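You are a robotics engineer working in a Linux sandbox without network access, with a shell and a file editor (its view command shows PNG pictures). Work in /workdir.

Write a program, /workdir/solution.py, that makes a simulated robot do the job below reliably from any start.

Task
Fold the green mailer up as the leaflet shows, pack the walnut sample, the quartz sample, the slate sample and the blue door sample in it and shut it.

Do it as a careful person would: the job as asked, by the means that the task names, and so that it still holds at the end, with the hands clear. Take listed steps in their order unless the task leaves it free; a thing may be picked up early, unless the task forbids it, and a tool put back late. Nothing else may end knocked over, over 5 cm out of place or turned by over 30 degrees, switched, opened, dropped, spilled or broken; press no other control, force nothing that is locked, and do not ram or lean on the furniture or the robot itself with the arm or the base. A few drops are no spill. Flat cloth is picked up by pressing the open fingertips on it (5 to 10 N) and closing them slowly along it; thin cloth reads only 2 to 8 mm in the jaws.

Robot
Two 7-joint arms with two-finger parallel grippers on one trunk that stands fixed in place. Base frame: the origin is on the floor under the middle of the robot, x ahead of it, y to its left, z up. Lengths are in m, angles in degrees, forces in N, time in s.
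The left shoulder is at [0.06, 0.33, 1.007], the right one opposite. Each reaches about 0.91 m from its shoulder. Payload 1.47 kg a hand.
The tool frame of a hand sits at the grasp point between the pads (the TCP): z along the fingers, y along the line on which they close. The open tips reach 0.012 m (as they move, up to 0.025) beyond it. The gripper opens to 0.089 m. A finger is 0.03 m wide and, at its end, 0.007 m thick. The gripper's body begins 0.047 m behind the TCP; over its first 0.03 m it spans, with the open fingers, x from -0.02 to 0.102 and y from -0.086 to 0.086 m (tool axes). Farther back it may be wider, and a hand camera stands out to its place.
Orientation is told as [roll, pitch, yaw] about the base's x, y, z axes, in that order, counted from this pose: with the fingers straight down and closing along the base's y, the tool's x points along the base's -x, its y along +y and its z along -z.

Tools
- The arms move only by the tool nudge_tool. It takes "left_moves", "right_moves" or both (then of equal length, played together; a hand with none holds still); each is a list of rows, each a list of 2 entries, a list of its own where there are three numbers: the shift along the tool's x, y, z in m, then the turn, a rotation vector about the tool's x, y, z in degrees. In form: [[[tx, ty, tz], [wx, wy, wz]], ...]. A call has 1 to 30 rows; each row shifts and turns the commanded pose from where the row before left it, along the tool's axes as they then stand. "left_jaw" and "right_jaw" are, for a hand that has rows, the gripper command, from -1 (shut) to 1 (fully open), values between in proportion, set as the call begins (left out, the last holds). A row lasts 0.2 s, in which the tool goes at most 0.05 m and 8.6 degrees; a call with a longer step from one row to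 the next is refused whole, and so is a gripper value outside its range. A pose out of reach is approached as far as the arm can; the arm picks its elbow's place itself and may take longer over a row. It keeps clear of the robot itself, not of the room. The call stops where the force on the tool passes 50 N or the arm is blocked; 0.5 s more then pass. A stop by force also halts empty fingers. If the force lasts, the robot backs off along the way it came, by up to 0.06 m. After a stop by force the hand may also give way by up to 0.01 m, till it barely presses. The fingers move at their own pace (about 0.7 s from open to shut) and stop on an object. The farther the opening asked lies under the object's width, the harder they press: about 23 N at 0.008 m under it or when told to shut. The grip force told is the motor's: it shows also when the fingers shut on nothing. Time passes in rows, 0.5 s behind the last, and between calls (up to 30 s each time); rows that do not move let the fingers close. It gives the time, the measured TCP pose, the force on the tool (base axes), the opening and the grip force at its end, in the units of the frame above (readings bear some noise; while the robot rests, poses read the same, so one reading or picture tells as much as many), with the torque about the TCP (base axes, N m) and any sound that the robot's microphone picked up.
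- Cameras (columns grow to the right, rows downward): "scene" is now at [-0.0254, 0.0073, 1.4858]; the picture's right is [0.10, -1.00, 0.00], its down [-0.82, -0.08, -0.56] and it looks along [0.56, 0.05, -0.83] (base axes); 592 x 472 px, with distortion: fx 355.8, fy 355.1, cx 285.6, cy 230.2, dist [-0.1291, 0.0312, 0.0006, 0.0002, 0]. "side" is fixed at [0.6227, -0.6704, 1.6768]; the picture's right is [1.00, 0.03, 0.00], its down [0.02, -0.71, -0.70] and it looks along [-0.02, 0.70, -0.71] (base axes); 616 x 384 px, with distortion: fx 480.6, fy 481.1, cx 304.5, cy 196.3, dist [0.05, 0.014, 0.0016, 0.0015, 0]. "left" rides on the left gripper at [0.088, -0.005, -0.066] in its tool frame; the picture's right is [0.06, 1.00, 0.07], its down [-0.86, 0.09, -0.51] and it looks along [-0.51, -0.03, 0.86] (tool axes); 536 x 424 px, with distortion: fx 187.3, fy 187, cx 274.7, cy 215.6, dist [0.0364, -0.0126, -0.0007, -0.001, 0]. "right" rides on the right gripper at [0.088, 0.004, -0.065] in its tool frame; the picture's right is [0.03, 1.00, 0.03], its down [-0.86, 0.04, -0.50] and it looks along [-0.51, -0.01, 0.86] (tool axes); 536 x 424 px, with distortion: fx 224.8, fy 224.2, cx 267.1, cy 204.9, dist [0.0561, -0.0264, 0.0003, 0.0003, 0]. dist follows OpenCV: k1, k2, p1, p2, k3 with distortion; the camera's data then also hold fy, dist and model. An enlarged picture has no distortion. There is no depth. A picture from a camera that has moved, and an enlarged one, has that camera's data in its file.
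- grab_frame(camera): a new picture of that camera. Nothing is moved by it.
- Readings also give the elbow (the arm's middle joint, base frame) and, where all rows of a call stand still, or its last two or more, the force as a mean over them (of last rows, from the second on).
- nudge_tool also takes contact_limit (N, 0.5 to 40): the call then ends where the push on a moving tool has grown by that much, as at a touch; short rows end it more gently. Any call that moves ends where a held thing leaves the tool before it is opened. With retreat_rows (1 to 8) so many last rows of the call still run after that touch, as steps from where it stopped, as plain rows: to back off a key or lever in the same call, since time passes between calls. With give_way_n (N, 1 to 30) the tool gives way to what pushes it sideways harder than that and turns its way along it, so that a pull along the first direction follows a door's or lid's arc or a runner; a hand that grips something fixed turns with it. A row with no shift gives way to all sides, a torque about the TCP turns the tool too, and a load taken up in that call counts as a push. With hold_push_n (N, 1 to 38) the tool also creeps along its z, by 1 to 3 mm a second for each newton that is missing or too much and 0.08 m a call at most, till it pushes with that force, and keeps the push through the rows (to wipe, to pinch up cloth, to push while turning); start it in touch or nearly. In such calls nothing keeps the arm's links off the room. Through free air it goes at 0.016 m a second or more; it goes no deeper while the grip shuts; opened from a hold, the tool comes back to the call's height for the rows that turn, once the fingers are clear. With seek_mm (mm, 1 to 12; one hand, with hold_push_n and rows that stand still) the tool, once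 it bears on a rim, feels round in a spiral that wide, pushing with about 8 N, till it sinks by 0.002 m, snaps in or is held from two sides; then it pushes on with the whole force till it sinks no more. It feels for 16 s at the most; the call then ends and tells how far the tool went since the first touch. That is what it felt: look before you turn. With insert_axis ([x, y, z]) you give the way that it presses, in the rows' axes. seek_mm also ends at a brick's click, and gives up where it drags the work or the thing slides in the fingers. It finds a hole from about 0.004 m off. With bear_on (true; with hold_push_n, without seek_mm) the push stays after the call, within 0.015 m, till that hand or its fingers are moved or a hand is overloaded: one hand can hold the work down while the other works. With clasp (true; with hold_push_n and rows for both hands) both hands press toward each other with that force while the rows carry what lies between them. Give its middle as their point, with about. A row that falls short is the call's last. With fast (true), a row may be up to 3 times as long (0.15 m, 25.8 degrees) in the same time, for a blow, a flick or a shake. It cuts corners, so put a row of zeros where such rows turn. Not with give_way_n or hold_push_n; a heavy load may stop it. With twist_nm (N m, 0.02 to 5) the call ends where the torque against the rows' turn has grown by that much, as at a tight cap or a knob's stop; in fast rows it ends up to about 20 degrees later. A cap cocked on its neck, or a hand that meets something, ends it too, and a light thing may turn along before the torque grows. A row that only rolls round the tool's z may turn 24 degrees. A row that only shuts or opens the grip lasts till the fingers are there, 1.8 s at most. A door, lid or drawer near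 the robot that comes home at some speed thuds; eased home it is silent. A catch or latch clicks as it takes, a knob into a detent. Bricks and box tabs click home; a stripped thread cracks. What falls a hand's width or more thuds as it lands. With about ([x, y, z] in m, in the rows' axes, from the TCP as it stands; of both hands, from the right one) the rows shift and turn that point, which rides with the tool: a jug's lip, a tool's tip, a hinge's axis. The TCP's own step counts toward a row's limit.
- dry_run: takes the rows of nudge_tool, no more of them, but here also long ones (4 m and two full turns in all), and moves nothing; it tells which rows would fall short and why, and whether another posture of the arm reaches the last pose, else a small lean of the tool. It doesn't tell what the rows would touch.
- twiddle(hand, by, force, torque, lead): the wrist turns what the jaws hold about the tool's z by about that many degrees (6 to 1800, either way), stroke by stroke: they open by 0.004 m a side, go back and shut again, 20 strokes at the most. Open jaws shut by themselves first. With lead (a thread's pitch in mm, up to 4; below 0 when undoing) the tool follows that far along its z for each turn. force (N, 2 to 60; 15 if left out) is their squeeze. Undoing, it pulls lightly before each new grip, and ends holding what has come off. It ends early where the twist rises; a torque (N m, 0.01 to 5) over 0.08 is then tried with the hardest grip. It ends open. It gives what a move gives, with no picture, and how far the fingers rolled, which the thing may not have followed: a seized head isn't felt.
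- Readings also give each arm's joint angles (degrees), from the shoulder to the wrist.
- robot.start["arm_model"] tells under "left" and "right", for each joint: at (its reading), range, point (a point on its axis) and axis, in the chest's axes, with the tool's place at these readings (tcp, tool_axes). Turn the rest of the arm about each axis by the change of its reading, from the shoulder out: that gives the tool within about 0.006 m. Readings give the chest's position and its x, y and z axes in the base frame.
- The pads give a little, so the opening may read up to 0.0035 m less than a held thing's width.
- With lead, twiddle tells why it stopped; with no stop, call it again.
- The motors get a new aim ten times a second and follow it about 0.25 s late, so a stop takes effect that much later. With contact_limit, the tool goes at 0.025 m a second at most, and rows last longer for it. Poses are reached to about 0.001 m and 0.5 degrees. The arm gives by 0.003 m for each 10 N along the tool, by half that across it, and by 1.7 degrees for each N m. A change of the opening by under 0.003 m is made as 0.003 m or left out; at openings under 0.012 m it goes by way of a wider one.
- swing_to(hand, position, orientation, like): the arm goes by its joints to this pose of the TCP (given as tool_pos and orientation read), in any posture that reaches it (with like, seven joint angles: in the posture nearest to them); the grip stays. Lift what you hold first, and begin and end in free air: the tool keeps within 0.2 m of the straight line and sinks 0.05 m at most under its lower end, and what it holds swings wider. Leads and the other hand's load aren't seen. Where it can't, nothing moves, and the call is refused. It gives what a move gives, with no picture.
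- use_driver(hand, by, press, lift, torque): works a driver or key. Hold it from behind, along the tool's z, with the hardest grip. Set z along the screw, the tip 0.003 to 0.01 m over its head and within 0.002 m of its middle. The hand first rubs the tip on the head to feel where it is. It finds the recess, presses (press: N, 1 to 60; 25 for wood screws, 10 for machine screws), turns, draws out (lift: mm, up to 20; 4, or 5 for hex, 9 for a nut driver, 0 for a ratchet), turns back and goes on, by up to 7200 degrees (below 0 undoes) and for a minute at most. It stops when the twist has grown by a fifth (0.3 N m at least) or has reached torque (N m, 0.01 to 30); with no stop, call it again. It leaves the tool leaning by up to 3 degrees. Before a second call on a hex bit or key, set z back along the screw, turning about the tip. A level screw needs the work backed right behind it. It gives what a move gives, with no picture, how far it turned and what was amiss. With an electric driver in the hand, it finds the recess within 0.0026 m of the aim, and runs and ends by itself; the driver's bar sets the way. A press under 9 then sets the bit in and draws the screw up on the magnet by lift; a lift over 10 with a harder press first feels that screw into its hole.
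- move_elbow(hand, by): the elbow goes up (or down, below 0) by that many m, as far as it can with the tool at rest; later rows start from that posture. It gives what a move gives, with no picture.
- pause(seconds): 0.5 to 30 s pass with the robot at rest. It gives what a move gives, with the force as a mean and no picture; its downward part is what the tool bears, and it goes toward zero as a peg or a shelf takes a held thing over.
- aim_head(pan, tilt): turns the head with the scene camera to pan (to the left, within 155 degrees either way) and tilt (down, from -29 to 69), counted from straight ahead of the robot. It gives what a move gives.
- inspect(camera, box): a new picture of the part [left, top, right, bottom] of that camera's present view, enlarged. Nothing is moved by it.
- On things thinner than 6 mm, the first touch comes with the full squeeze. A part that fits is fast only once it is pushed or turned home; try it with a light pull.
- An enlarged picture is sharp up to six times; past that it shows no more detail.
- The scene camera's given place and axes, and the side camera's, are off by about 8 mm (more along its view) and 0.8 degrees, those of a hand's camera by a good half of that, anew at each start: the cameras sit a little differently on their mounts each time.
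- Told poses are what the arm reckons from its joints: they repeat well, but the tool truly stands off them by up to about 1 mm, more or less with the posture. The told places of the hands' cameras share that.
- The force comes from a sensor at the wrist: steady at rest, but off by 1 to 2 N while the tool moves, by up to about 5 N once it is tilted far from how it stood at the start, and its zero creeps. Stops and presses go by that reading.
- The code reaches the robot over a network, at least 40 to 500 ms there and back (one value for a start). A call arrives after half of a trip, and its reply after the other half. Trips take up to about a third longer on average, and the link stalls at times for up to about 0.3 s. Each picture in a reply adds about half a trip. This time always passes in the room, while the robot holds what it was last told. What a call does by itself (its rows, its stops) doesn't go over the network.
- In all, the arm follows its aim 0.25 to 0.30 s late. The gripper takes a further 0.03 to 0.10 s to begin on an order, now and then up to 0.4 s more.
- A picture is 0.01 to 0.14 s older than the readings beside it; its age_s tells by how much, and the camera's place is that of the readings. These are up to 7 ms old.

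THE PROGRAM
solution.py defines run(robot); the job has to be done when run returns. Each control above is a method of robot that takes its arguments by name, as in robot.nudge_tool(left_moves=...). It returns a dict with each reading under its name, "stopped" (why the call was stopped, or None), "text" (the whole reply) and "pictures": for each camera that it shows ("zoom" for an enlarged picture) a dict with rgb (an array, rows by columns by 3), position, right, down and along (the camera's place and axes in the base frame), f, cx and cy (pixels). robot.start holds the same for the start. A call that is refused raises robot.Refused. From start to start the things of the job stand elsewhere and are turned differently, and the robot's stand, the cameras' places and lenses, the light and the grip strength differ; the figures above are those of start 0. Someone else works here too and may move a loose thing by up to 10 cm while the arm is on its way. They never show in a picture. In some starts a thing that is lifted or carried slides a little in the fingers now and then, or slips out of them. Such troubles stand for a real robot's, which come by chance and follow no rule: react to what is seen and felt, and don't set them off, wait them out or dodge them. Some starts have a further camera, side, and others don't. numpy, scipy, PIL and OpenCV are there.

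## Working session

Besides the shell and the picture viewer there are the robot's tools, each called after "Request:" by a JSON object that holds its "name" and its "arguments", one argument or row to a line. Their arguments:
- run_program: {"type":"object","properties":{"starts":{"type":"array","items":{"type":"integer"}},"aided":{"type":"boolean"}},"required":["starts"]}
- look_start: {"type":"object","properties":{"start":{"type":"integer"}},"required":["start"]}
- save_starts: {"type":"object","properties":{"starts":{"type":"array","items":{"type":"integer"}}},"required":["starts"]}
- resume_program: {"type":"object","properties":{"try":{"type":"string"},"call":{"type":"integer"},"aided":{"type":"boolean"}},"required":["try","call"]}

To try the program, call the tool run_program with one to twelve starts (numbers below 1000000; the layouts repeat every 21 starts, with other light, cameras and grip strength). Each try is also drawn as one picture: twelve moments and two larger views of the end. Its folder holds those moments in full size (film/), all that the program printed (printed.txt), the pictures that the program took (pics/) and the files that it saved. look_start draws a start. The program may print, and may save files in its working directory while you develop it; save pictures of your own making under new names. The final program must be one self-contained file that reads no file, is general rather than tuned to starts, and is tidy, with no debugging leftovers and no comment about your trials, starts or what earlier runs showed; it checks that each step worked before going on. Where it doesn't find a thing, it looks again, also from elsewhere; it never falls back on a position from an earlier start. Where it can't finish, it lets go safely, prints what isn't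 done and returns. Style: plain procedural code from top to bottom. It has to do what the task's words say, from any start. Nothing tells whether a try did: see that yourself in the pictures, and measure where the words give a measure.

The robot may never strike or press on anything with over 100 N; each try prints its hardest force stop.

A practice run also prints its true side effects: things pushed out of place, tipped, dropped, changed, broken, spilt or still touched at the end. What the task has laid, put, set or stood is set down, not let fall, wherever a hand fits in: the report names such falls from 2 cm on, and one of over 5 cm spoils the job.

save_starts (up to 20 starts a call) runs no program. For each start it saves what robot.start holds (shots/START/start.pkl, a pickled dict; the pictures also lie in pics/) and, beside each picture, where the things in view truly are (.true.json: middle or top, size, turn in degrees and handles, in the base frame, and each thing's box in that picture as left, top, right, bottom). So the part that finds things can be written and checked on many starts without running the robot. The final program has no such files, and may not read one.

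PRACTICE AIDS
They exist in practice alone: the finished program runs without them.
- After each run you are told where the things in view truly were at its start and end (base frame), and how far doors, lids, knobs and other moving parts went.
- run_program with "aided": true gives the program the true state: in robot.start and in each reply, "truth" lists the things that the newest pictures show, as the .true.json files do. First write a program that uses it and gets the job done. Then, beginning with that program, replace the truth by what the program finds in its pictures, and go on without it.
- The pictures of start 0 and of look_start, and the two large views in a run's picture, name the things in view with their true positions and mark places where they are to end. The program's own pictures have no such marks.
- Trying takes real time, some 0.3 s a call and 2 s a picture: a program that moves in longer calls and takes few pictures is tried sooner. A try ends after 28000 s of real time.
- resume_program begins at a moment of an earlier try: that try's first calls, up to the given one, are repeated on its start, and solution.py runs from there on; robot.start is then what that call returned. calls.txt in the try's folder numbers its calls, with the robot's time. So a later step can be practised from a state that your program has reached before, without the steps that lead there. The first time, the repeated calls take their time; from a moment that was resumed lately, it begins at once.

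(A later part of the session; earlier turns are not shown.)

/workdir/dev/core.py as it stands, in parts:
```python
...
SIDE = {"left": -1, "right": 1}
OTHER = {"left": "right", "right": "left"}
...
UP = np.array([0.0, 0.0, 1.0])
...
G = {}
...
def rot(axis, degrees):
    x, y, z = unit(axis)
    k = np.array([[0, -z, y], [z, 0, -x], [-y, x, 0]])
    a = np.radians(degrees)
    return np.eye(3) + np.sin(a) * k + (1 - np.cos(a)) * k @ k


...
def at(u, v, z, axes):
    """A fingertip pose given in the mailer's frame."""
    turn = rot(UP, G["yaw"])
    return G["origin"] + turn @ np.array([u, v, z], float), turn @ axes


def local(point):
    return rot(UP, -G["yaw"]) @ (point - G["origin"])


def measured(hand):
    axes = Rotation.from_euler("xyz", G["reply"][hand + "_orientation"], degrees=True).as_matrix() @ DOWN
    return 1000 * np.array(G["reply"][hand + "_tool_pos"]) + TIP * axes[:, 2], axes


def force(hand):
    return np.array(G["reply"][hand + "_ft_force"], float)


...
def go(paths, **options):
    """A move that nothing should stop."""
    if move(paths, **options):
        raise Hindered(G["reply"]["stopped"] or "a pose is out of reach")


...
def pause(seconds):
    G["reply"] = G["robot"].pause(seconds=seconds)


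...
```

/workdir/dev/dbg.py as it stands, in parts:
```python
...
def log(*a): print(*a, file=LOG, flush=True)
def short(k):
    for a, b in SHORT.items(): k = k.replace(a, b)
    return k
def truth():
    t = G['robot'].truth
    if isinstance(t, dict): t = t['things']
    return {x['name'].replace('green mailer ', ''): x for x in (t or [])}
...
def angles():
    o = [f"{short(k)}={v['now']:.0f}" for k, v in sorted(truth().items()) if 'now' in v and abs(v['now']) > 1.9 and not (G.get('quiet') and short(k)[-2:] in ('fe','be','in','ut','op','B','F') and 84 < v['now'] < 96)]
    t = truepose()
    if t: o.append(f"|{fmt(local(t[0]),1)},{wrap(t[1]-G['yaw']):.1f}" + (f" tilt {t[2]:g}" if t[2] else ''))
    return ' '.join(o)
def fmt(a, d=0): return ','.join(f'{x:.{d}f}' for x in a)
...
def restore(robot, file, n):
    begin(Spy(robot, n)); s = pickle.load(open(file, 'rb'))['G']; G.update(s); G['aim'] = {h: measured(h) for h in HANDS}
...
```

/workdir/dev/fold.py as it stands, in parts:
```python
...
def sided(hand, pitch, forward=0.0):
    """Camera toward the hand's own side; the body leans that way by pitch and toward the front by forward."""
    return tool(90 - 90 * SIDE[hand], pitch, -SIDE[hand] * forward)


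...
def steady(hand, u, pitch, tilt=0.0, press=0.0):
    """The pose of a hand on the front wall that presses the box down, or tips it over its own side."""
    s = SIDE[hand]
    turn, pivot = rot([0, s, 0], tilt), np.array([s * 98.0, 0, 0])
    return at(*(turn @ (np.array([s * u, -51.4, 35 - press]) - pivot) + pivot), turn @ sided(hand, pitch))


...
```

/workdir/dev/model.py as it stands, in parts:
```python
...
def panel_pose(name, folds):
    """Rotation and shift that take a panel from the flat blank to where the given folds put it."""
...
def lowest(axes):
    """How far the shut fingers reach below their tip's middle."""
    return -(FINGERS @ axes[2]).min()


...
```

```bash
cd /workdir && for s in 1 5 13; do ./lg 051_start$s "lock the right" 260 | grep -v "^   q\|~~~\|File\|raise Unf\|work(\|pinch\|under" | sed -E 's/ [lr] -?4[0-9]\.[0-9],-[45][0-9]\.[0-9],3[0-9]\.[0-9] e [^ ]+ F [^ ]+ w3\.[0-9]//' | head -34; done; grep -h " lift \| top \| push " runs/047_start2/log.txt runs/04[3-6]_start10/log.txt | sed -E 's/ [lr] -?4[0-9]\.[0-9],-[45][0-9]\.[0-9],3[0-9]\.[0-9] e [^ ]+ F [^ ]+ w3\.[0-9]//'
```

```text
runs/051_start1
== lock the right side 222 514.6
#229 straight B=85 F=90 Lbe=73 Lfe=84 Lwg=45 Rfe=80 |1.0,0.2,0.1,-0.3
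#233 lift r 70.2,-19.4,67.1 e -0.8,0.6,3.1 F -0.3,1.6,2.5 F=90 Lbe=73 Lfe=84 Rbe=90 Rfe=90 Rin=13 Rout=90 Rtop=69 |-0.3,0.8,0.1,0.5
#234 top r 67.0,-19.4,51.2 e -3.0,0.6,5.2 F -2.0,1.5,4.8 F=90 Lbe=73 Lfe=84 Rbe=89 Rfe=89 Rin=47 Rout=89 Rtop=88 |-0.2,1.0,0.1,0.2
#236 push r 76.1,-23.7,19.0 e -9.9,-3.7,-0.2 F -12.2,0.2,0.0 B=83 F=89 Lbe=73 Lfe=84 Rbe=90 Rfe=90 Rin=110 Rout=90 Rtop=70 |1.9,-0.4,1.1,-1.2 tilt 1
   [239 nudge_tool] heard: click
#239 touch r 96.1,-10.3,60.9 e 0.0,0.0,0.0 F -0.0,0.2,0.5 F=90 Lbe=73 Lfe=84 Rbe=89 Rfe=89 Rin=98 Rout=90 Rtop=81 |0.9,1.1,0.1,-0.3
#240 press r 93.7,-8.5,59.3 e -2.4,1.8,18.4 F 5.4,-11.0,28.3 F=89 Lbe=73 Lfe=84 Rbe=90 Rfe=90 Rin=85 Rout=90 Rtop=94 |-0.2,1.5,0.1,-0.0
#246 locate 0.90 575,45,743 -92.4 B:91 lid:-2 Router:89 Lbe=73 Lfe=84 Lwg=45 Rfe=89 Rout=90 Rtop=94 |-0.5,0.1,0.1,0.0
== lock the left side 246 576.6
#254 lift l -71.0,-18.9,65.0 e 0.0,1.1,1.0 F -0.4,1.6,1.5 F=90 Lfe=89 Lin=10 Lwg=124 Lout=88 Ltop=78 Rfe=89 Rin=85 Rout=90 Rtop=94 |1.3,4.3,0.1,-0.6
#255 top l -65.1,-17.0,56.5 e 4.9,3.0,10.5 F 1.9,-4.2,16.2 F=90 Lfe=90 Lin=8 Lwg=136 Lout=90 Ltop=99 Rfe=89 Rin=85 Rout=90 Rtop=94 |1.3,4.6,0.1,-0.9
#257 push l -77.4,-22.7,17.6 e 8.7,-2.7,-1.6 F 10.5,-2.2,-1.0 F=89 Lbe=90 Lfe=90 Lin=109 Lout=90 Ltop=71 Rfe=89 Rin=85 Rout=90 Rtop=94 |-1.7,3.7,0.1,0.3
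   [258 nudge_tool] heard: click
#260 touch l -96.8,-9.6,71.1 e 0.0,0.0,0.0 F 0.7,-0.2,0.7 F=90 Lfe=89 Lin=98 Lwg=93 Lout=90 Ltop=81 Rfe=89 Rin=85 Rout=90 Rtop=94 |-0.6,5.5,0.1,-0.2
#261 press l -94.4,-3.6,67.1 e 2.3,6.0,16.0 F -1.6,-6.9,21.8 F=89 Lfe=89 Lin=98 Lwg=95 Lout=90 Ltop=81 Rfe=89 Rin=85 Rout=90 Rtop=94 |-0.6,5.5,0.1,-0.2 tilt 1
#267 locate 0.76 576,43,743 -92.8 B:9 lid:81 Louter:90 Lfe=89 Lin=98 Lwg=83 Lout=90 Ltop=81 Rfe=89 Rin=85 Rout=90 Rtop=94 |-1.1,0.1,0.1,0.1
== lock the left side 267 628.2
#274 straight B=89 F=90 Lfe=89 Rbe=89 Rfe=89 Rin=85 Rout=90 Rtop=94 |-1.6,2.6,0.1,0.3
#276 lift l -79.1,-18.3,64.7 e -2.6,1.7,2.8 F -5.0,-1.4,5.5 F=90 Lfe=90 Lin=97 Lwg=98 Lout=90 Ltop=82 Rfe=89 Rin=85 Rout=90 Rtop=94 |3.0,5.6,0.1,-0.4
#277 top l -65.7,-16.4,55.3 e 4.3,3.6,9.3 F 1.4,-2.4,11.9 F=89 Lfe=89 Lin=95 Lwg=148 Lout=90 Ltop=84 Rfe=89 Rin=85 Rout=90 Rtop=94 |2.8,5.6,0.1,-0.4
#279 push l -75.8,-22.6,16.8 e 10.2,-2.6,-2.4 F 11.4,-1.9,-3.0 r 44.7,-49.3,34.4 e -8.3,2.1,8.4 F -9.3,2.8,7.2 w2.8 F=89 Lbe=89 Lfe=89 Lin=96 Lout=90 Ltop=84 Rfe=89 Rin=85 Rout=90 Rtop=94 |-1.0,3.4,2.1,0.3 tilt 1
#282 touch l -96.7,-8.6,71.8 e 0.0,0.0,0.0 F -0.2,-0.1,0.6 F=90 Lfe=89 Lin=95 Lwg=91 Lout=90 Ltop=84 Rfe=89 Rin=85 Rout=90 Rtop=94 |0.6,4.5,0.1,-0.5
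#283 press l -94.4,-2.9,67.9 e 2.3,5.7,16.1 F -1.3,-6.7,23.0 F=89 Lfe=89 Lin=95 Lwg=93 Lout=90 Ltop=84 Rfe=89 Rin=85 Rout=90 Rtop=94 |0.6,4.5,0.1,-0.5 tilt 1
#289 locate 0.79 577,42,743 -93.0 B:-21 lid:84 Louter:90 Lfe=89 Lin=95 Lwg=83 Lout=90 Ltop=84 Rfe=89 Rin=85 Rout=90 Rtop=94 |-0.7,0.1,0.1,0.1
== lock the left side 289 683.7
#296 straight B=89 F=90 Lfe=89 Rbe=89 Rfe=89 Rin=85 Rout=90 Rtop=94 |-2.1,2.4,0.1,0.4
#298 lift l -100.1,-14.1,60.8 e -23.5,5.9,-1.0 F -26.6,4.7,-0.1 r 57.0,-45.0,34.9 e 12.0,6.4,8.9 F 20.2,-5.1,18.1 w3.2 F=90 Lfe=91 Lin=95 Lwg=83 Lout=90 Ltop=84 Rfe=89 Rin=85 Rout=90 Rtop=94 |11.3,8.3,4.1,-0.8 tilt 2
#299 top l -96.9,-12.1,57.3 e -26.9,7.9,11.3 F -33.9,-3.1,23.0 r 60.2,-44.4,32.5 e 15.2,7.0,6.5 F 23.6,-3.1,14.9 w3.2 F=90 Lfe=91 Lin=95 Lwg=85 Lout=90 Ltop=84 Rfe=89 Rin=85 Rout=90 Rtop=94 |17.2,8.6,0.1,-1.4
   [300 nudge_tool] stopped in row 7 (left hand): the force on the tool passed its limit at 60 N (the readings are from after the stop)
HINDERED stopped in row 7 (left hand): the force on the tool passed its limit at 60 N (the readings are from after the stop)
#308 locate 0.43 588,24,743 -96.1 Louter:105 |22.0,1.0,0.1,0.1
#310 locate 0.72 586,1,743 -96.1 Louter:90 |-1.0,0.9,0.1,0.1
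runs/051_start5
== lock the right side 178 410.1
#185 straight B=84 F=90 Lbe=79 Lfe=81 Lwg=5 Rfe=82 |0.5,1.9,0.4,-0.3
#189 lift r 69.8,-18.3,64.8 e -1.2,1.7,0.8 F -0.3,1.2,3.1 F=90 Lbe=78 Lfe=81 Rbe=90 Rfe=90 Rin=25 Rwg=11 Rout=90 Rtop=63 |-0.3,3.2,0.4,0.3
#190 top r 67.9,-19.7,47.7 e -2.1,0.3,1.7 F -2.3,0.6,3.6 F=90 Lbe=78 Lfe=81 Rbe=89 Rfe=89 Rin=81 Rwg=11 Rout=88 Rtop=67 |-0.0,3.4,0.4,0.2
#192 push r 76.4,-21.7,18.2 e -9.7,-1.7,-1.0 F -13.4,-0.8,-3.8 B=81 F=90 Lbe=78 Lfe=81 Rbe=90 Rfe=90 Rin=112 Rout=90 Rtop=68 |1.6,2.4,3.4,-1.0 tilt 1
#195 touch r 95.8,-9.5,63.7 e 0.0,0.0,0.0 F 0.2,-0.2,0.9 F=90 Lbe=78 Lfe=81 Rbe=78 Rfe=83 Rin=80 Rwg=11 Rout=33 Rtop=44 |0.3,3.9,0.4,-0.1
#196 press r 89.3,-8.5,62.0 e -6.5,1.0,18.3 F -0.9,-11.3,30.9 F=89 Lbe=78 Lfe=81 Rbe=96 Rfe=84 Rin=80 Rwg=11 Rout=39 Rtop=44 |-0.0,4.4,0.4,0.2
#202 locate 0.76 520,6,745 -91.2 B:86 lid:-6 Router:34 Lfe=81 Lwg=5 Rfe=82 Rin=64 Rwg=11 Rout=40 Rtop=38 |0.1,0.2,0.4,0.3
== lock the right side 202 470.6
#208 lift l -46.8,-47.0,33.6 e -1.8,4.4,7.6 F -5.0,0.5,12.4 w2.8 r 79.2,-17.8,66.5 e 2.7,2.2,4.6 F 7.0,-1.3,8.6 F=89 Lbe=78 Lfe=81 Rbe=95 Rfe=98 Rin=63 Rwg=11 Rout=91 Rtop=61 |-3.3,6.3,0.4,0.6
#209 top l -46.6,-47.1,33.3 e -1.6,4.3,7.3 F -4.2,1.0,11.3 w2.8 r 63.5,-19.1,57.6 e -6.5,0.9,11.6 F -1.8,-4.4,17.9 F=89 Lbe=78 Lfe=81 Rbe=103 Rfe=89 Rin=85 Rwg=11 Rout=87 Rtop=36 |-3.3,6.3,0.4,0.6
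#211 push r 76.6,-22.0,17.1 e -9.4,-2.0,-2.1 F -13.1,-1.5,-3.3 B=81 F=89 Lbe=78 Lfe=81 Rbe=90 Rfe=90 Rin=117 Rout=90 Rtop=62 |1.8,3.7,3.4,-0.6 tilt 2
#214 touch r 97.2,-10.0,65.2 e 0.0,0.0,0.0 F -0.2,-0.2,0.9 F=89 Lbe=78 Lfe=81 Rbe=79 Rfe=84 Rin=80 Rwg=11 Rout=40 Rtop=42 |0.4,4.3,0.4,0.0
#215 press r 87.5,-9.4,62.2 e -9.7,0.7,17.0 F -5.4,-10.2,28.2 F=89 Lbe=78 Lfe=81 Rbe=103 Rfe=85 Rin=84 Rwg=11 Rout=50 Rtop=37 |0.1,4.6,0.4,0.0
#221 locate 0.79 520,7,745 -91.7 B:87 lid:-7 Router:93 Lfe=81 Lwg=5 Rfe=82 Rin=69 Rwg=11 Rout=41 Rtop=38 |0.3,-0.0,0.4,0.5
== lock the left side 221 519.7
#229 lift l -70.1,-19.1,65.0 e 0.9,0.9,1.0 F 1.0,1.2,2.4 F=90 Lbe=89 Lfe=90 Lin=35 Lout=90 Ltop=55 Rbe=78 Rfe=85 Rin=69 Rout=41 |1.2,2.1,0.4,-0.1
#230 top l -67.6,-19.1,48.6 e 2.4,0.9,2.6 F 2.9,1.4,3.7 F=90 Lbe=89 Lfe=89 Lin=77 Lout=88 Ltop=73 Rbe=78 Rfe=85 Rin=69 Rout=41 |1.2,2.1,0.4,-0.1
#232 push l -76.9,-22.5,16.8 e 9.1,-2.5,-2.4 F 12.7,-0.9,-4.5 F=90 Lbe=90 Lfe=90 Lin=112 Lout=90 Ltop=68 Rbe=78 Rfe=85 Rin=69 Rout=41 |-2.3,1.2,3.4,0.9 tilt 1
#235 touch l -96.7,-9.8,64.5 e 0.0,0.0,0.0 F -0.1,-0.2,0.7 F=90 Lbe=79 Lfe=83 Lin=78 Lwg=5 Lout=33 Ltop=46 Rfe=85 Rin=69 Rout=41 |-0.7,2.5,0.4,0.3
#236 press l -89.3,-8.6,62.1 e 7.5,1.3,17.6 F 2.4,-12.9,30.3 F=89 Lbe=99 Lfe=84 Lin=78 Lwg=5 Lout=40 Ltop=46 Rfe=84 Rin=69 Rout=41 |-0.6,3.0,0.4,0.0
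#242 locate 0.62 521,5,745 -92.1 B:87 lid:-9 Louter:24 Lfe=81 Lin=64 Lwg=5 Lout=40 Ltop=40 Rfe=82 Rin=69 Rwg=11 Rout=41 Rtop=38 |-0.5,0.3,0.4,0.3
#244 locate 0.62 521,5,745 -92.1 B:87 lid:-8 Louter:25 Lfe=81 Lin=64 Lwg=5 Lout=40 Ltop=40 Rfe=82 Rin=69 Rwg=11 Rout=41 Rtop=38 |-0.3,0.3,0.4,0.3
== lock the left side 244 571.9
#252 lift l -70.0,-18.6,63.2 e 1.0,1.4,-0.8 F 0.1,0.0,-0.3 F=90 Lbe=79 Lfe=86 Lin=64 Lwg=5 Lout=40 Ltop=40 Rfe=86 Rin=69 Rout=41 |0.3,1.7,0.4,0.0
#253 top l -68.4,-19.3,45.9 e 1.6,0.7,-0.1 F -0.4,-0.4,-0.5 F=90 Lbe=79 Lfe=85 Lin=64 Lout=40 Ltop=40 Rbe=78 Rfe=85 Rin=69 Rout=41 |0.3,1.9,0.4,0.0
#255 push l -81.2,-20.3,17.8 e 4.8,-0.3,-1.4 F 4.9,-0.0,-3.4 F=89 Lbe=79 Lfe=77 Lin=64 Lout=20 Ltop=40 Rbe=78 Rfe=84 Rin=69 Rout=41 |2.6,2.3,0.4,0.9
#264 locate 0.77 521,3,745 -92.5 B:86 lid:-9 Louter:31 Lfe=79 Lin=64 Lwg=5 Lout=32 Ltop=40 Rfe=82 Rin=69 Rwg=11 Rout=41 Rtop=38 |-1.3,0.1,0.4,0.1
== lock the left side 264 623.1
#270 lift l -97.0,-12.0,59.6 e -20.5,8.0,-2.3 F -28.4,5.2,-2.3 r 58.6,-45.8,35.7 e 13.6,5.6,9.7 F 22.5,-6.1,22.2 w3.2 F=90 Lbe=97 Lfe=138 Lin=64 Lwg=5 Lout=92 Ltop=40 Rfe=85 Rin=69 Rout=42 |13.6,7.3,3.4,-1.4 tilt 2
#271 top l -94.1,-10.0,57.4 e -24.1,10.0,11.4 F -38.5,-2.9,25.5 r 61.5,-45.4,33.4 e 16.5,6.0,7.4 F 25.9,-3.7,17.8 w3.2 F=90 Lbe=99 Lfe=157 Lin=64 Lwg=5 Lout=92 Ltop=40 Rfe=85 Rin=69 Rout=42 |18.8,8.1,0.4,-2.2
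   [272 nudge_tool] stopped in row 5 (left hand): the force on the tool passed its limit at 56 N (the readings are from after the stop)
HINDERED stopped in row 5 (left hand): the force on the tool passed its limit at 56 N (the readings are from after the stop)
runs/051_start13
== lock the right side 222 475.0
#229 straight B=84 F=90 Lbe=79 Lfe=85 Lwg=56 Rfe=82 |0.7,2.1,-0.4,0.0
#233 lift r 69.6,-19.6,65.9 e -1.4,0.4,1.9 F -0.1,-0.0,2.1 F=90 Lbe=79 Lfe=85 Rbe=90 Rfe=90 Rin=22 Rout=90 Rtop=64 |0.2,2.1,-0.4,0.3
#234 top r 67.4,-20.0,48.9 e -2.6,0.0,2.9 F -2.2,1.1,3.5 F=90 Lbe=79 Lfe=85 Rbe=89 Rfe=89 Rin=75 Rout=87 Rtop=68 |0.2,2.4,-0.4,0.3
#236 push r 76.8,-22.5,18.8 e -9.2,-2.5,-0.4 F -11.7,-0.5,-2.4 B=82 F=90 Lbe=79 Lfe=85 Rbe=90 Rfe=90 Rin=111 Rout=90 Rtop=69 |1.7,2.2,1.6,-1.0 tilt 1
#245 locate 0.73 581,26,735 -90.3 B:83 lid:-2 Router:38 Lfe=85 Lwg=56 Rfe=82 Rin=50 Rout=40 Rtop=30 |0.5,-1.0,-0.4,-0.0
== lock the right side 245 528.9
#252 straight B=84 F=90 Lbe=79 Lfe=85 Lwg=56 Rfe=85 |0.8,1.7,-0.4,-0.5
#254 lift l -57.9,-44.7,33.6 e -12.9,6.7,7.6 F -19.5,-4.2,18.1 w3.2 r 96.9,-12.5,60.5 e 20.4,7.5,-1.4 F 25.7,4.3,-0.7 F=90 Lbe=79 Lfe=85 Rbe=96 Rfe=123 Rin=50 Rout=91 Rtop=31 |-14.3,8.1,2.6,1.4 tilt 2
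#255 top l -61.1,-44.4,31.8 e -16.1,7.0,5.8 F -23.1,-2.9,14.6 w3.2 r 93.8,-10.4,57.4 e 23.8,9.6,11.4 F 34.0,-3.4,22.4 F=90 Lbe=79 Lfe=85 Rbe=101 Rfe=156 Rin=50 Rout=92 Rtop=31 |-19.2,8.3,-0.4,2.0
   [256 nudge_tool] stopped in row 6 (right hand): the force on the tool passed its limit at 51 N (the readings are from after the stop)
HINDERED stopped in row 6 (right hand): the force on the tool passed its limit at 51 N (the readings are from after the stop)
#264 locate 0.44 596,55,735 -90.5 Router:89 |-32.3,-1.5,-0.4,-0.5
#266 locate 0.79 596,88,735 -90.6 Router:52 |0.8,-1.7,-0.4,-0.4
== lock the right side 266 575.2
#275 locate 0.88 577,25,735 -89.9 F:85 B:81 Lfe=85 Lwg=56 Rfe=92 Rin=50 Rout=52 Rtop=40 |0.2,-0.6,-0.4,-0.1
#282 straight B=84 F=90 Lbe=79 Lfe=85 Lwg=56 Rfe=92 |1.0,1.1,-0.4,-0.2
#284 lift r 78.3,-18.9,66.0 e 1.8,1.1,4.2 F 4.9,-1.0,5.4 F=90 Lbe=79 Lfe=85 Rbe=93 Rfe=100 Rin=51 Rout=91 Rtop=68 |-1.7,3.0,-0.4,0.2
#285 top r 65.6,-19.6,49.7 e -4.4,0.4,3.7 F -3.1,0.5,3.4 F=90 Lbe=79 Lfe=85 Rbe=89 Rfe=92 Rin=98 Rout=86 Rtop=43 |-1.7,3.0,-0.4,0.2
#287 push r 77.6,-23.1,17.5 e -8.4,-3.1,-1.7 F -11.7,-0.8,-3.8 B=84 F=90 Lbe=79 Lfe=85 Rbe=90 Rfe=90 Rin=115 Rout=90 Rtop=65 |2.9,1.8,2.6,-1.0 tilt 1
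#290 touch r 97.4,-9.6,64.7 e 0.0,0.0,0.0 F -0.1,-0.2,1.1 F=89 Lbe=79 Lfe=85 Rbe=79 Rfe=89 Rin=78 Rout=40 Rtop=44 |1.7,3.0,-0.4,-0.3
#291 press r 89.1,-8.9,61.6 e -8.3,0.7,16.9 F -2.8,-8.4,25.1 F=89 Lbe=79 Lfe=85 Rbe=100 Rfe=89 Rin=84 Rout=48 Rtop=38 |1.7,3.3,-0.4,-0.1
#297 locate 0.74 578,25,735 -90.0 B:86 lid:-4 Router:37 Lfe=85 Lwg=56 Rfe=89 Rin=68 Rout=42 Rtop=39 |0.3,-1.1,-0.4,-0.0
Traceback (most recent call last):
<run_path>.Unfinished: could not lock the right side

#243 lift r 70.1,-18.7,65.1 e -0.9,1.3,1.1 F -0.6,1.7,3.1 F=90 Lbe=80 Lfe=81 Rbe=90 Rfe=90 Rin=16 Rout=90 Rtop=71 |-0.9,0.8,0.0,0.2
#244 top r 67.6,-19.2,47.2 e -2.4,0.8,1.2 F -2.4,0.8,3.5 F=90 Lbe=80 Lfe=81 Rbe=89 Rfe=89 Rin=68 Rout=88 Rtop=82 |-0.9,0.8,0.0,0.2
#246 push r 76.9,-22.0,17.3 e -9.1,-2.0,-2.0 F -12.2,-0.5,-1.1 B=83 F=89 Lbe=80 Lfe=81 Rbe=90 Rfe=90 Rin=110 Rout=90 Rtop=70 |1.8,0.5,2.0,-0.9 tilt 1
#264 lift l -70.1,-19.0,64.9 e 0.9,1.0,0.9 F 0.1,1.8,1.5 F=90 Lbe=90 Lfe=90 Lin=11 Lout=90 Ltop=77 Rfe=89 Rin=89 Rout=90 Rtop=90 |-0.6,0.9,0.0,-0.4
#265 top l -67.4,-17.7,50.6 e 2.6,2.3,4.6 F 1.4,2.2,6.6 F=90 Lbe=89 Lfe=89 Lin=35 Lout=90 Ltop=99 Rfe=89 Rin=89 Rout=90 Rtop=90 |-0.9,0.9,0.0,-0.3
#267 push l -77.2,-22.0,18.3 e 8.8,-2.0,-1.0 F 11.6,0.2,-2.5 F=90 Lbe=90 Lfe=90 Lin=109 Lout=90 Ltop=71 Rfe=89 Rin=89 Rout=90 Rtop=90 |-1.9,0.4,1.0,1.1 tilt 1
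#228 lift r 69.0,-9.8,73.7 e -0.7,0.2,1.9 F 0.5,-0.0,2.3 F=90 Lbe=79 Lfe=82 Rbe=90 Rfe=90 Rin=13 Rout=90 Rtop=61 |-0.3,0.9,1.1,0.0
#229 top r 67.5,-18.8,49.9 e -2.5,1.2,3.9 F -2.9,1.7,4.1 F=90 Lbe=79 Lfe=82 Rbe=89 Rfe=89 Rin=69 Rout=88 Rtop=74 |-0.3,0.9,1.1,0.0
#231 push l -37.7,-49.7,33.7 e 7.3,1.7,7.7 F 7.3,-0.2,10.8 w3.2 r 82.0,-21.3,20.7 e -7.0,-1.3,-0.5 F -10.1,0.0,-4.1 B=82 F=90 Lbe=79 Lfe=82 Rbe=90 Rfe=90 Rin=110 Rout=90 Rtop=70 |7.0,1.5,3.1,-0.7 tilt 1
#249 lift l -65.9,-8.5,80.1 e 3.8,1.5,8.3 F -0.3,-0.8,2.0 F=90 Lfe=90 Lin=13 Lout=90 Ltop=56 Rfe=89 Rin=91 Rout=90 Rtop=88 |-1.3,1.9,1.1,-0.0
#250 top l -65.9,-18.1,55.8 e 4.1,1.9,9.8 F 0.3,-0.3,5.3 F=90 Lbe=90 Lfe=90 Lin=12 Lout=90 Ltop=99 Rfe=89 Rin=91 Rout=90 Rtop=88 |-1.3,2.2,1.1,0.3
#252 push l -74.8,-20.2,29.6 e 14.2,-0.2,8.4 F 13.5,-1.0,0.2 r 36.7,-48.8,34.5 e -8.3,2.6,8.5 F -10.8,1.1,13.6 w3.2 F=90 Lbe=89 Lfe=89 Lin=64 Lout=89 Ltop=97 Rfe=89 Rin=91 Rout=90 Rtop=88 |-9.8,1.6,2.1,1.4 tilt 1
#267 lift l -101.2,-18.3,72.9 e 3.8,1.7,7.9 F -0.4,-0.3,0.4 F=90 Lfe=88 Lin=34 Lout=70 Ltop=58 Rfe=89 Rin=91 Rout=90 Rtop=88 |-1.1,2.8,1.1,-0.5
#268 top l -66.2,-17.8,59.8 e 3.8,2.2,13.8 F -2.4,-4.3,12.1 F=90 Lbe=93 Lfe=92 Lin=52 Lout=66 Ltop=64 Rfe=89 Rin=91 Rout=90 Rtop=88 |-1.1,3.3,1.1,-0.2
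#270 push l -59.3,-14.7,51.4 e 29.7,5.3,30.2 F 25.1,-1.8,26.3 r 35.5,-47.8,34.2 e -9.5,3.6,8.2 F -13.6,4.3,9.4 w2.9 F=89 Lbe=100 Lfe=88 Lin=104 Lout=76 Ltop=17 Rfe=89 Rin=91 Rout=90 Rtop=88 |-9.4,4.3,1.1,0.2
#285 lift l -105.1,-20.3,65.7 e -0.1,-0.3,0.7 F -0.0,-0.2,0.7 F=91 Lfe=88 Lin=64 Lout=62 Ltop=46 Rfe=89 Rin=91 Rout=90 Rtop=88 |-0.7,0.8,1.1,0.1
#286 top l -69.1,-20.4,59.6 e 0.9,-0.4,13.6 F -5.5,-9.9,25.4 F=91 Lbe=99 Lfe=99 Lin=90 Lout=62 Ltop=30 Rfe=89 Rin=91 Rout=90 Rtop=88 |-0.7,0.8,1.1,0.1
#288 push l -85.1,-21.9,21.2 e 3.9,-1.9,-0.0 F 6.6,-0.4,-2.4 F=90 Lbe=86 Lfe=83 Lin=55 Lout=33 Ltop=31 Rfe=89 Rin=91 Rout=90 Rtop=88 |-3.5,1.6,1.1,0.7
#249 lift l -70.6,-19.5,64.8 e 0.4,0.5,0.8 F 0.2,0.5,1.9 F=90 Lbe=89 Lfe=89 Lin=11 Lout=89 Ltop=77 Rfe=89 Rin=91 Rout=90 Rtop=88 |-0.7,1.6,1.1,-0.1
#250 top l -67.0,-18.8,49.3 e 3.0,1.2,3.3 F 1.8,0.9,5.8 F=90 Lbe=89 Lfe=89 Lin=38 Lout=89 Ltop=99 Rfe=89 Rin=91 Rout=90 Rtop=88 |-0.7,1.6,1.1,-0.1
#252 push l -77.9,-22.7,17.5 e 8.1,-2.7,-1.7 F 11.2,-0.8,0.2 F=90 Lbe=90 Lfe=90 Lin=109 Lout=90 Ltop=71 Rfe=89 Rin=91 Rout=90 Rtop=88 |-2.8,0.9,2.1,1.1 tilt 1
```

```bash
cd /workdir
cat > dev/x17.py <<'E'

def fine(tag, hand):
    T = truth(); p, R = measured(hand); Rm = rot(UP, -G['yaw'])
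    c = local(p + 15 * R[:, 0])
    log(f"#{G['robot'].n}", tag, 'corner', fmt(c, 1), 'F', fmt(Rm @ force(hand), 1), ' '.join(f"{short(k)}={v['now']:.1f}" for k, v in sorted(T.items()) if 'now' in v and not k.startswith(OTHER[hand]) and 'wing' not in k), angles().split('|')[-1])

def run(robot):
    try:
        restore(robot, '/workdir/runs/051_start18/0213_state.pkl', 223)
        hand = 'right'; s, holder = SIDE[hand], OTHER[hand]
        creases = hand + " outer", hand + " top", hand + " inner"
        axes = sided(hand, 42)
        G['aim'] = {holder: steady(holder, 45, 25, press=9), hand: at(s * 207, -10, lowest(axes) + 4, axes)}
        def under(outer, bend, pitch):
            axes = sided(hand, pitch)
            turn, shift = panel_pose(creases[2], dict(zip(creases, (outer, bend, bend))))
            return at(*(turn @ [s * 203, -10, 0] + shift + 15 * axes[:, 0]), axes)
        def over(u, z, pitch=0):
            axes = sided(hand, pitch)
            return at(*(np.array([s * u, -20, z]) - 15 * axes[:, 0]), axes)
        lift = (10, 5, 42), (20, 7, 42), (35, 8, 40), (50, 8, 35), (65, 8, 25), (80, 8, 15), (90, 10, 10), (90, 20, 10), (90, 30, 10), (90, 40, 5)
        go({hand: [under(*key) for key in lift[:7]]}, step=10); fine('up', hand)
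        for key in lift[7:]:
            go({hand: under(*key)}, step=10); fine(str(key), hand)
        for u, z in ((92, 70), (91, 66), (91, 63), (91, 60), (91, 57), (91, 54), (91, 51), (91, 48), (91, 45), (91, 42)):
            go({hand: over(u, z)}, step=4); fine(f'{u} {z}', hand)
        pause(3); fine('wait', hand)
        for z in (50, 56, 60, 64):
            go({hand: over(90, z)}, step=4); fine(f'{z}', hand)
    except Exception:
        log(traceback.format_exc())
E
./mk.sh model see prep fold x17; cat mk.sh
```

```text
#!/bin/bash
cd /workdir; f="dev/core.py dev/dbg.py"; for x in "$@"; do f="$f dev/$x.py"; done; cat $f > solution.py; python3 -m py_compile solution.py
```

Request:
{"name": "resume_program", "arguments": {
  "try": "051_start18",
  "call": 223,
  "aided": true
}}

```text
start 18: the program ran to its end; ended at 491 s after 19 calls; force stops 0; side effects: sample mailer front is still touched; sample mailer right inner is still touched; picture: runs/052_start18/film.png
truly, at the start (base frame, m): green mailer middle [0.494, 0.154, 0.746], turned 154.0 degrees; walnut sample middle [0.803, -0.185, 0.753], turned -122.0 degrees; green mailer inside top [0.492, 0.15, 0.748], turned 154.0 degrees; quartz sample middle [0.549, -0.275, 0.753], turned -91.0 degrees; slate sample middle [0.398, 0.38, 0.753], turned -65.0 degrees; blue door sample middle [0.59, 0.38, 0.753], turned 71.0 degrees; green mailer right front ear middle [0.422, 0.276, 0.746], turned to -0.0 degrees (shut 90.0, open 0.0); green mailer right outer wall middle [0.379, 0.209, 0.746], turned to -0.0 degrees (shut 90.0, open 0.0); green mailer right wall top middle [0.35, 0.223, 0.746], turned to -0.0 degrees (shut 90.0, open 0.0); green mailer front wall middle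 [0.528, 0.226, 0.746], turned to 0.0 degrees (shut 90.0, open 0.0); green mailer right inner wall middle [0.321, 0.236, 0.746], turned to -0.0 degrees (shut 90.0, open 0.0); green mailer tuck flap middle [0.393, -0.058, 0.746], turned to -0.0 degrees (shut 90.0, open 0.0); green mailer left lid wing middle [0.523, -0.037, 0.746], turned to 0.0 degrees (shut 90.0, open 0.0); green mailer right back ear middle [0.354, 0.133, 0.746], turned to 0.0 degrees (shut 90.0, open 0.0); green mailer lid middle [0.425, 0.01, 0.746], turned to -0.0 degrees (shut 90.0, open 0.0); green mailer back wall middle [0.459, 0.081, 0.746], turned to -0.0 degrees (shut 90.0, open 0.0)
truly, at the end (base frame, m): green mailer middle [0.529, 0.0, 0.746], turned -90.0 degrees; walnut sample middle [0.729, -0.258, 0.753], turned -123.0 degrees; green mailer inside top [0.533, 0.0, 0.748], turned -90.0 degrees; quartz sample middle [0.619, -0.311, 0.753], turned -90.0 degrees; slate sample middle [0.398, 0.38, 0.753], turned -65.0 degrees; blue door sample middle [0.624, 0.364, 0.753], turned 72.0 degrees; green mailer right inner wall middle [0.529, -0.09, 0.806], turned to 46.7 degrees (shut 90.0, open 0.0); green mailer left front ear middle [0.5, 0.098, 0.774], turned to 81.2 degrees (shut 90.0, open 0.0); green mailer front wall middle [0.478, 0.0, 0.775], turned to 89.9 degrees (shut 90.0, open 0.0); green mailer right wall top middle [0.529, -0.12, 0.802], turned to 64.0 degrees (shut 90.0, open 0.0); green mailer right front ear middle [0.5, -0.096, 0.774], turned to 87.5 degrees (shut 90.0, open 0.0); green mailer right outer wall middle [0.529, -0.111, 0.773], turned to 65.1 degrees (shut 90.0, open 0.0); green mailer right back ear middle [0.561, -0.097, 0.776], turned to 84.5 degrees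 (shut 90.0, open 0.0); green mailer right lid wing middle [0.591, -0.108, 0.854], turned to 1.3 degrees (shut 90.0, open 0.0); green mailer left back ear middle [0.562, 0.099, 0.776], turned to 78.3 degrees (shut 90.0, open 0.0); green mailer left outer wall middle [0.529, 0.128, 0.747], turned to 0.9 degrees (shut 90.0, open 0.0)
truly, parts that move: green mailer right front ear turns from 90 (shut) to 0 (open) degrees: -0 at the start, -31.6 to 145 on the way, 87.5 at the end; green mailer right outer wall turns from 90 (shut) to 0 (open) degrees: -0 at the start, -0 to 90.4 on the way, 65.1 at the end; green mailer right wall top turns from 90 (shut) to 0 (open) degrees: -0 at the start, -0 to 90.3 on the way, 64 at the end; green mailer front wall turns from 90 (shut) to 0 (open) degrees: 0 at the start, -2.9 to 147.9 on the way, 89.9 at the end; green mailer right inner wall turns from 90 (shut) to 0 (open) degrees: -0 at the start, -0.1 to 72.8 on the way, 46.7 at the end; green mailer tuck flap turns from 90 (shut) to 0 (open) degrees: -0 at the start, -0 to 1.7 on the way, 1.2 at the end; green mailer left lid wing turns from 90 (shut) to 0 (open) degrees: 0 at the start, 0 to 19 on the way, 7.2 at the end; green mailer right back ear turns from 90 (shut) to 0 (open) degrees: 0 at the start, -19.1 to 139.8 on the way, 84.5 at the end
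```

```bash
cd /workdir; cat $(ls -d runs/* | tail -1)/log.txt
```

```text
#224 up corner 113.4,-10.6,99.4 F 1.5,-1.1,0.4 F=90.4 Rbe=90.1 Rfe=90.0 Rin=9.1 Rout=90.4 Rtop=10.7 -0.5,-0.2,-0.5,0.1
#225 (90, 20, 10) corner 101.0,-10.5,93.6 F 2.1,-0.2,0.3 F=90.4 Rbe=90.1 Rfe=90.0 Rin=13.3 Rout=90.4 Rtop=23.9 -0.5,-0.2,-0.5,0.1
#226 (90, 30, 10) corner 89.5,-10.5,82.7 F 1.0,0.4,1.8 F=90.4 Rbe=90.1 Rfe=90.0 Rin=13.3 Rout=90.4 Rtop=42.9 -0.5,-0.2,-0.5,0.1
#227 (90, 40, 5) corner 83.8,-10.5,71.2 F 0.2,-1.3,2.2 F=90.3 Rbe=90.0 Rfe=89.8 Rin=16.3 Rout=90.3 Rtop=59.3 -0.5,-0.2,-0.5,0.1
#228 92 70 corner 91.3,-20.1,71.4 F 0.1,1.0,2.3 F=90.3 Rbe=89.5 Rfe=89.5 Rin=14.2 Rout=89.9 Rtop=62.2 -0.2,-0.2,-0.5,0.1
#229 91 66 corner 90.3,-20.3,68.0 F 0.7,0.5,2.9 F=90.3 Rbe=89.8 Rfe=89.6 Rin=17.3 Rout=90.1 Rtop=64.7 -0.2,-0.2,-0.5,0.1
#230 91 63 corner 89.8,-20.0,65.1 F 0.1,0.1,2.7 F=90.3 Rbe=89.8 Rfe=89.6 Rin=20.0 Rout=90.1 Rtop=66.7 -0.2,0.0,-0.5,-0.2
#231 91 60 corner 89.6,-20.0,63.2 F 0.7,-0.6,4.4 F=90.2 Rbe=89.8 Rfe=89.6 Rin=21.2 Rout=90.1 Rtop=68.8 -0.2,0.0,-0.5,-0.2
#232 91 57 corner 89.3,-20.2,62.3 F 0.5,-2.3,8.5 F=90.2 Rbe=89.8 Rfe=89.7 Rin=18.6 Rout=90.3 Rtop=71.8 -0.2,0.0,-0.5,-0.2
#233 91 54 corner 89.1,-20.0,61.4 F 1.7,-4.5,13.7 F=90.2 Rbe=89.9 Rfe=90.0 Rin=14.8 Rout=90.4 Rtop=76.2 -0.2,0.3,-0.5,-0.2
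#234 91 51 corner 88.8,-20.0,60.9 F 2.5,-6.1,17.0 F=90.1 Rbe=89.9 Rfe=90.0 Rin=14.0 Rout=90.4 Rtop=80.9 -0.2,0.3,-0.5,-0.2
#235 91 48 corner 87.9,-19.3,59.9 F 1.4,-5.4,20.2 F=90.1 Rbe=90.0 Rfe=90.0 Rin=16.7 Rout=90.4 Rtop=86.1 -0.2,0.5,-0.5,0.1
#236 91 45 corner 86.7,-18.5,58.6 F -0.0,-4.4,20.7 F=90.0 Rbe=89.9 Rfe=89.9 Rin=23.6 Rout=90.4 Rtop=89.4 -0.2,0.5,-0.5,0.1
#237 91 42 corner 85.8,-19.7,45.7 F -4.2,0.7,3.9 F=90.1 Rbe=89.5 Rfe=89.5 Rin=72.8 Rout=90.0 Rtop=89.4 -0.2,0.5,-0.5,0.1
#238 wait corner 86.5,-19.9,44.5 F -3.2,0.5,2.8 F=90.1 Rbe=89.3 Rfe=89.4 Rin=72.8 Rout=88.9 Rtop=90.3 0.1,0.3,-0.5,-0.0
#239 50 corner 85.7,-21.6,50.6 F -4.3,0.2,0.8 F=90.0 Rbe=89.0 Rfe=89.3 Rin=62.6 Rout=87.9 Rtop=83.5 0.6,0.2,-0.5,-0.1
#240 56 corner 87.4,-21.6,57.5 F -2.4,-1.1,2.2 F=89.9 Rbe=88.1 Rfe=88.9 Rin=51.3 Rout=83.0 Rtop=70.6 0.6,0.2,-0.5,-0.1
#241 60 corner 89.1,-21.0,60.8 F 0.2,-0.2,0.7 F=89.9 Rbe=85.6 Rfe=87.9 Rin=47.1 Rout=70.4 Rtop=65.8 0.6,0.2,-0.5,-0.1
#242 64 corner 88.6,-20.4,64.8 F -0.1,-0.5,0.6 F=89.9 Rbe=84.5 Rfe=87.5 Rin=46.7 Rout=65.1 Rtop=64.0 0.6,0.2,-0.5,-0.1
```

```bash
cd /workdir && for s in 1 13 5 18; do ./lg 051_start$s "raise the" 200 "fold the front" | grep -v "^==" | sed -E 's/ e [^ ]+//g'; done; grep -h "^edge" runs/051*/log.txt; cat dev/t1.py; cat dev/off.py
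```

```text
runs/051_start1
#109 seesaw l -120.0,226.4,17.4 F 0.4,0.3,-0.5 r 29.5,-108.0,-9.9 F -0.2,0.5,1.2 F=-2 |0.1,-1.9,13.1,-0.0 tilt 15
   q left -25,49,22,98,63,52,-135
   q right 24,18,19,135,-13,28,-140
#111 over l -63.9,230.9,17.0 F 0.6,0.4,-0.8 r -17.6,-5.6,18.7 F 0.2,0.3,0.2 |4.4,0.9,11.1,-2.5 tilt 14
#117 hold r -17.3,-4.2,9.2 F 1.8,-2.2,21.6 B=13 Lwg=22 lid=7 |4.7,3.2,0.1,-2.4
   q right 45,24,-3,126,-80,13,-74
#119 B l -65.2,-6.7,172.4 F 0.3,0.8,0.0 r -15.7,-3.5,9.2 F 3.0,-1.5,21.3 B=110 Lwg=8 lid=7 |6.6,3.6,0.1,-3.3
   q left -25,-10,33,149,90,60,-134
#124 locate 0.96 471,20,743 -79.9 B:57 lid:0 |0.0,0.9,0.1,0.1
runs/051_start13
#109 seesaw l -119.7,225.7,17.9 F -0.2,0.6,0.7 r 29.7,-107.7,-10.0 F 0.5,-0.2,1.2 F=-2 |-0.3,-3.6,13.6,-0.0 tilt 15
   q left -34,57,38,97,50,42,-129
   q right 22,19,17,135,-12,27,-145
#111 over l -63.6,230.7,17.6 F -0.0,0.3,0.4 r -17.5,-5.8,19.4 F 0.3,0.0,0.0 |3.8,-0.7,11.6,-2.5 tilt 15
#117 hold r -17.4,-4.5,9.9 F 2.5,-2.3,21.9 B=13 Lwg=22 lid=7 |4.0,1.0,-0.4,-2.3
   q right 47,25,-9,126,-84,8,-73
#119 B l -71.3,-4.7,169.9 F -11.0,3.8,-2.9 r -15.6,-4.0,10.0 F 4.9,-3.2,23.4 B=109 Lwg=6 lid=6 |6.4,0.9,0.6,-3.8 tilt 1
   q left -54,-10,64,146,95,60,-135
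#124 locate 0.94 485,-0,735 -79.4 B:55 lid:1 |-0.2,-0.1,-0.4,-0.0
runs/051_start5
#91 seesaw l -120.3,226.2,17.8 F -0.1,0.3,-0.2 r 29.8,-107.7,-8.7 F -0.3,0.0,1.7 F=-2 |0.5,-2.7,16.4,0.5 tilt 16
   q left -13,45,13,101,69,58,-139
   q right 59,10,-10,146,4,25,-142
#93 over l -64.3,230.9,17.1 F -0.1,0.5,-0.1 r -17.2,-5.4,19.8 F 0.0,0.0,-0.1 |4.1,-0.4,12.4,-1.5 tilt 14
#99 hold r -17.3,-3.9,10.1 F 2.9,-1.8,21.5 B=13 Lwg=18 lid=7 |4.3,1.6,0.4,-1.6
   q right 66,18,-20,136,-75,14,-67
#101 B l -64.2,-6.7,172.8 F 0.2,0.8,0.4 r -17.3,-3.9,10.1 F 2.9,-1.9,21.6 B=108 Lwg=4 lid=9 |4.3,1.5,0.4,-1.6
   q left -9,-14,21,153,87,61,-134
#106 locate 0.99 414,-4,745 -84.5 B:55 lid:1 |0.0,0.9,0.4,0.3
runs/051_start18
#126 seesaw l -120.0,225.8,17.2 F -1.2,-0.9,0.8 r 29.6,-107.8,-9.5 F -0.3,0.3,1.6 F=-2 |-0.0,-4.6,17.5,0.2 tilt 17
   q left -16,44,17,104,72,53,-140
   q right 61,10,-16,147,6,24,-152
#128 over l -64.0,230.8,17.7 F -1.2,-1.4,0.1 r -17.5,-6.0,19.5 F 0.1,-0.0,0.2 |4.1,-1.5,12.5,-1.8 tilt 14
#134 hold r -17.1,-4.4,9.7 F 1.1,-1.0,22.7 B=13 Lwg=19 lid=7 |4.2,-0.0,-0.5,-1.8
   q right 77,20,-37,137,-82,4,-66
#136 B l -64.9,-6.7,171.9 F -1.0,-0.3,0.8 r -17.1,-4.4,9.7 F 1.0,-1.0,22.8 B=108 Lwg=5 lid=9 |4.2,-0.1,-0.5,-1.9
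   q left -10,-13,27,152,95,56,-133
#141 locate 0.96 432,-24,745 -80.3 B:54 lid:1 |-0.5,-1.0,-0.5,0.1
edge 448.47172348089373 8.0
edge 430.72838542943526 13.0
edge 441.22454517399603 14.0
edge 379.5144097137098 12.5
edge 467.60244794475756 -12.5
edge 365.66586253436697 8.0
from off import *
ims=[]
for s in range(int(sys.argv[1]),int(sys.argv[2])):
    P,T=start(s); reset(); p=P['scene']; t0=time.time(); spot_mailer(p); fit_mailer([p],height=True,reaches=(6,4,2,2)); dz=G['origin'][2]-1000*T['green mailer']['foot_top_z'][0]
    find_edge([p],240,560,np.arange(-22,22.1,0.5),420); find_ends(p); t1=time.time(); ls=find_leaflet(p); t2=time.time()
    def allowed(q):
        t=table_place(q); l=(q-G['leaflet'][0])@rot(UP,G['leaflet'][1])
        return (t[:,0]>10)&(t[:,0]<620)&(t[:,1]>G['ends'][0])&(t[:,1]<G['ends'][1])&~((l[:,0]>-10)&(abs(l[:,1])<215+0.3*l[:,0]))&off_blank(q,0)
    B=find_blocks(p,np.array([500,0,G['origin'][2]]),760,4,allowed,6); t3=time.time()
    tr=[t for n,t in T.items() if n.endswith('sample') and 'centre' in t and 'goal' not in n]
    o=[]
    for sc,q,y in B:
        t=min(tr,key=lambda t:np.linalg.norm(1000*np.array(t['centre'][:2])-q[:2])); d=np.linalg.norm(1000*np.array(t['centre'][:2])-q[:2])
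        o.append(f"{t['name'][0] if d<40 else '-'}{100*sc:.0f}"+(f"({wrap(y-t['yaw'],180):.0f})" if d<40 else ''))
    print(s,f"dz {dz:.0f} edge {G['edge']:.0f} {G['square']:.1f} ends {G['ends'][0]:.0f} leaf {ls:.2f} {table_place(G['leaflet'][0])[:2].round()} {G['leaflet'][1]-G['square']:.0f}",*o)
    ims.append(topview(p,B))
print(t1-t0,t2-t1,t3-t2); sheet(ims,4)
import pickle,json,glob,time,os,sys
for f in ('core','model','see'): exec(open(f'/workdir/dev/{f}.py').read())
from PIL import Image
np.set_printoptions(precision=1,suppress=True,linewidth=200)
def reset(z=740.):
    G.update(mount={n:np.zeros(6) for n in ('scene','side','left','right')},origin=np.array([550.,0,z]),yaw=-90.,folds={})
def start(s):
    d=pickle.load(open(f'/workdir/shots/{s}/start.pkl','rb')); T={}
    for f in glob.glob(f'/workdir/shots/{s}/pics/*.true.json'):
        for t in json.load(open(f))['things']: T[t['name']]=t
    return {k:picture(k,p) for k,p in d['pictures'].items()},T
def loadpic(png,name='scene'):
    d=json.load(open(png[:-4]+'.json')); d['rgb']=np.array(Image.open(png).convert('RGB')); return picture(name,d)
def sheet(ims,cols,scale=1,out='/tmp/m.png'):
    ims=[cv2.resize(np.clip(i if i.ndim==3 else np.dstack([i*255]*3),0,255).astype(np.uint8),None,fx=scale,fy=scale,interpolation=cv2.INTER_AREA) for i in ims]
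    h=max(i.shape[0] for i in ims); w=max(i.shape[1] for i in ims); W=np.zeros((h*((len(ims)+cols-1)//cols),w*cols,3),np.uint8)
    for k,i in enumerate(ims): W[k//cols*h:k//cols*h+i.shape[0],k%cols*w:k%cols*w+i.shape[1]]=i
    Image.fromarray(W).save(out)
def overlay(pic):
    im=pic['rgb'].copy(); panel,points,normal,line,fall=rim_profiles(pic,PANELS,2)
    for l,f in zip(line,fall):
        x,y=np.round(l[len(l)//2]).astype(int); im[y:y+2,x:x+2]=(255,255,0) if f.max()>0.4 else (255,0,0)
    return im
def ftxt(): return ' '.join(f"{''.join(w[0] for w in k.split()) if ' ' in k else k}={v:.0f}" for k,v in G['folds'].items())
TRAY={'front':90,'back':90,**{h+k:v for h in HANDS for k,v in ((' outer',89.5),(' top',94),(' inner',85.4),(' front ear',89.5),(' back ear',89.5))}}
def topview(p,blocks=()):
    pts=grid(np.array([700,0,G['origin'][2]]),180,(450,1000),4); im=read(p['rgb'],project(p,pts)).copy()
    f=lambda q:(int((1000-q[1])/4),int((1148-q[0])/4))
    a,b=G['ends']; cv2.polylines(im,[np.array([f(on_table(*k)) for k in ((500,a),(0,a),(0,b),(500,b))])],False,(255,0,0))
    cv2.line(im,*[f(q) for q in leaflet_points(*G['leaflet'],np.array([-206,206]),np.zeros(2))],(255,0,255))
    for s,q,y in blocks: cv2.circle(im,f(q),12,(255,255,0)); cv2.putText(im,f'{100*s:.0f}',f(q+[0,-50,0]),0,0.4,(255,255,0))
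    return im
def off_blank(points,margin):
    q=(points-G['origin'])@rot(UP,G['yaw'])
    return ~np.any([(abs(q[:,0])<a+margin)&(q[:,1]>b-margin)&(q[:,1]<c+margin) for a,b,c in ((220,-50,50),(130,-105,185),(80,0,260))],0)
```

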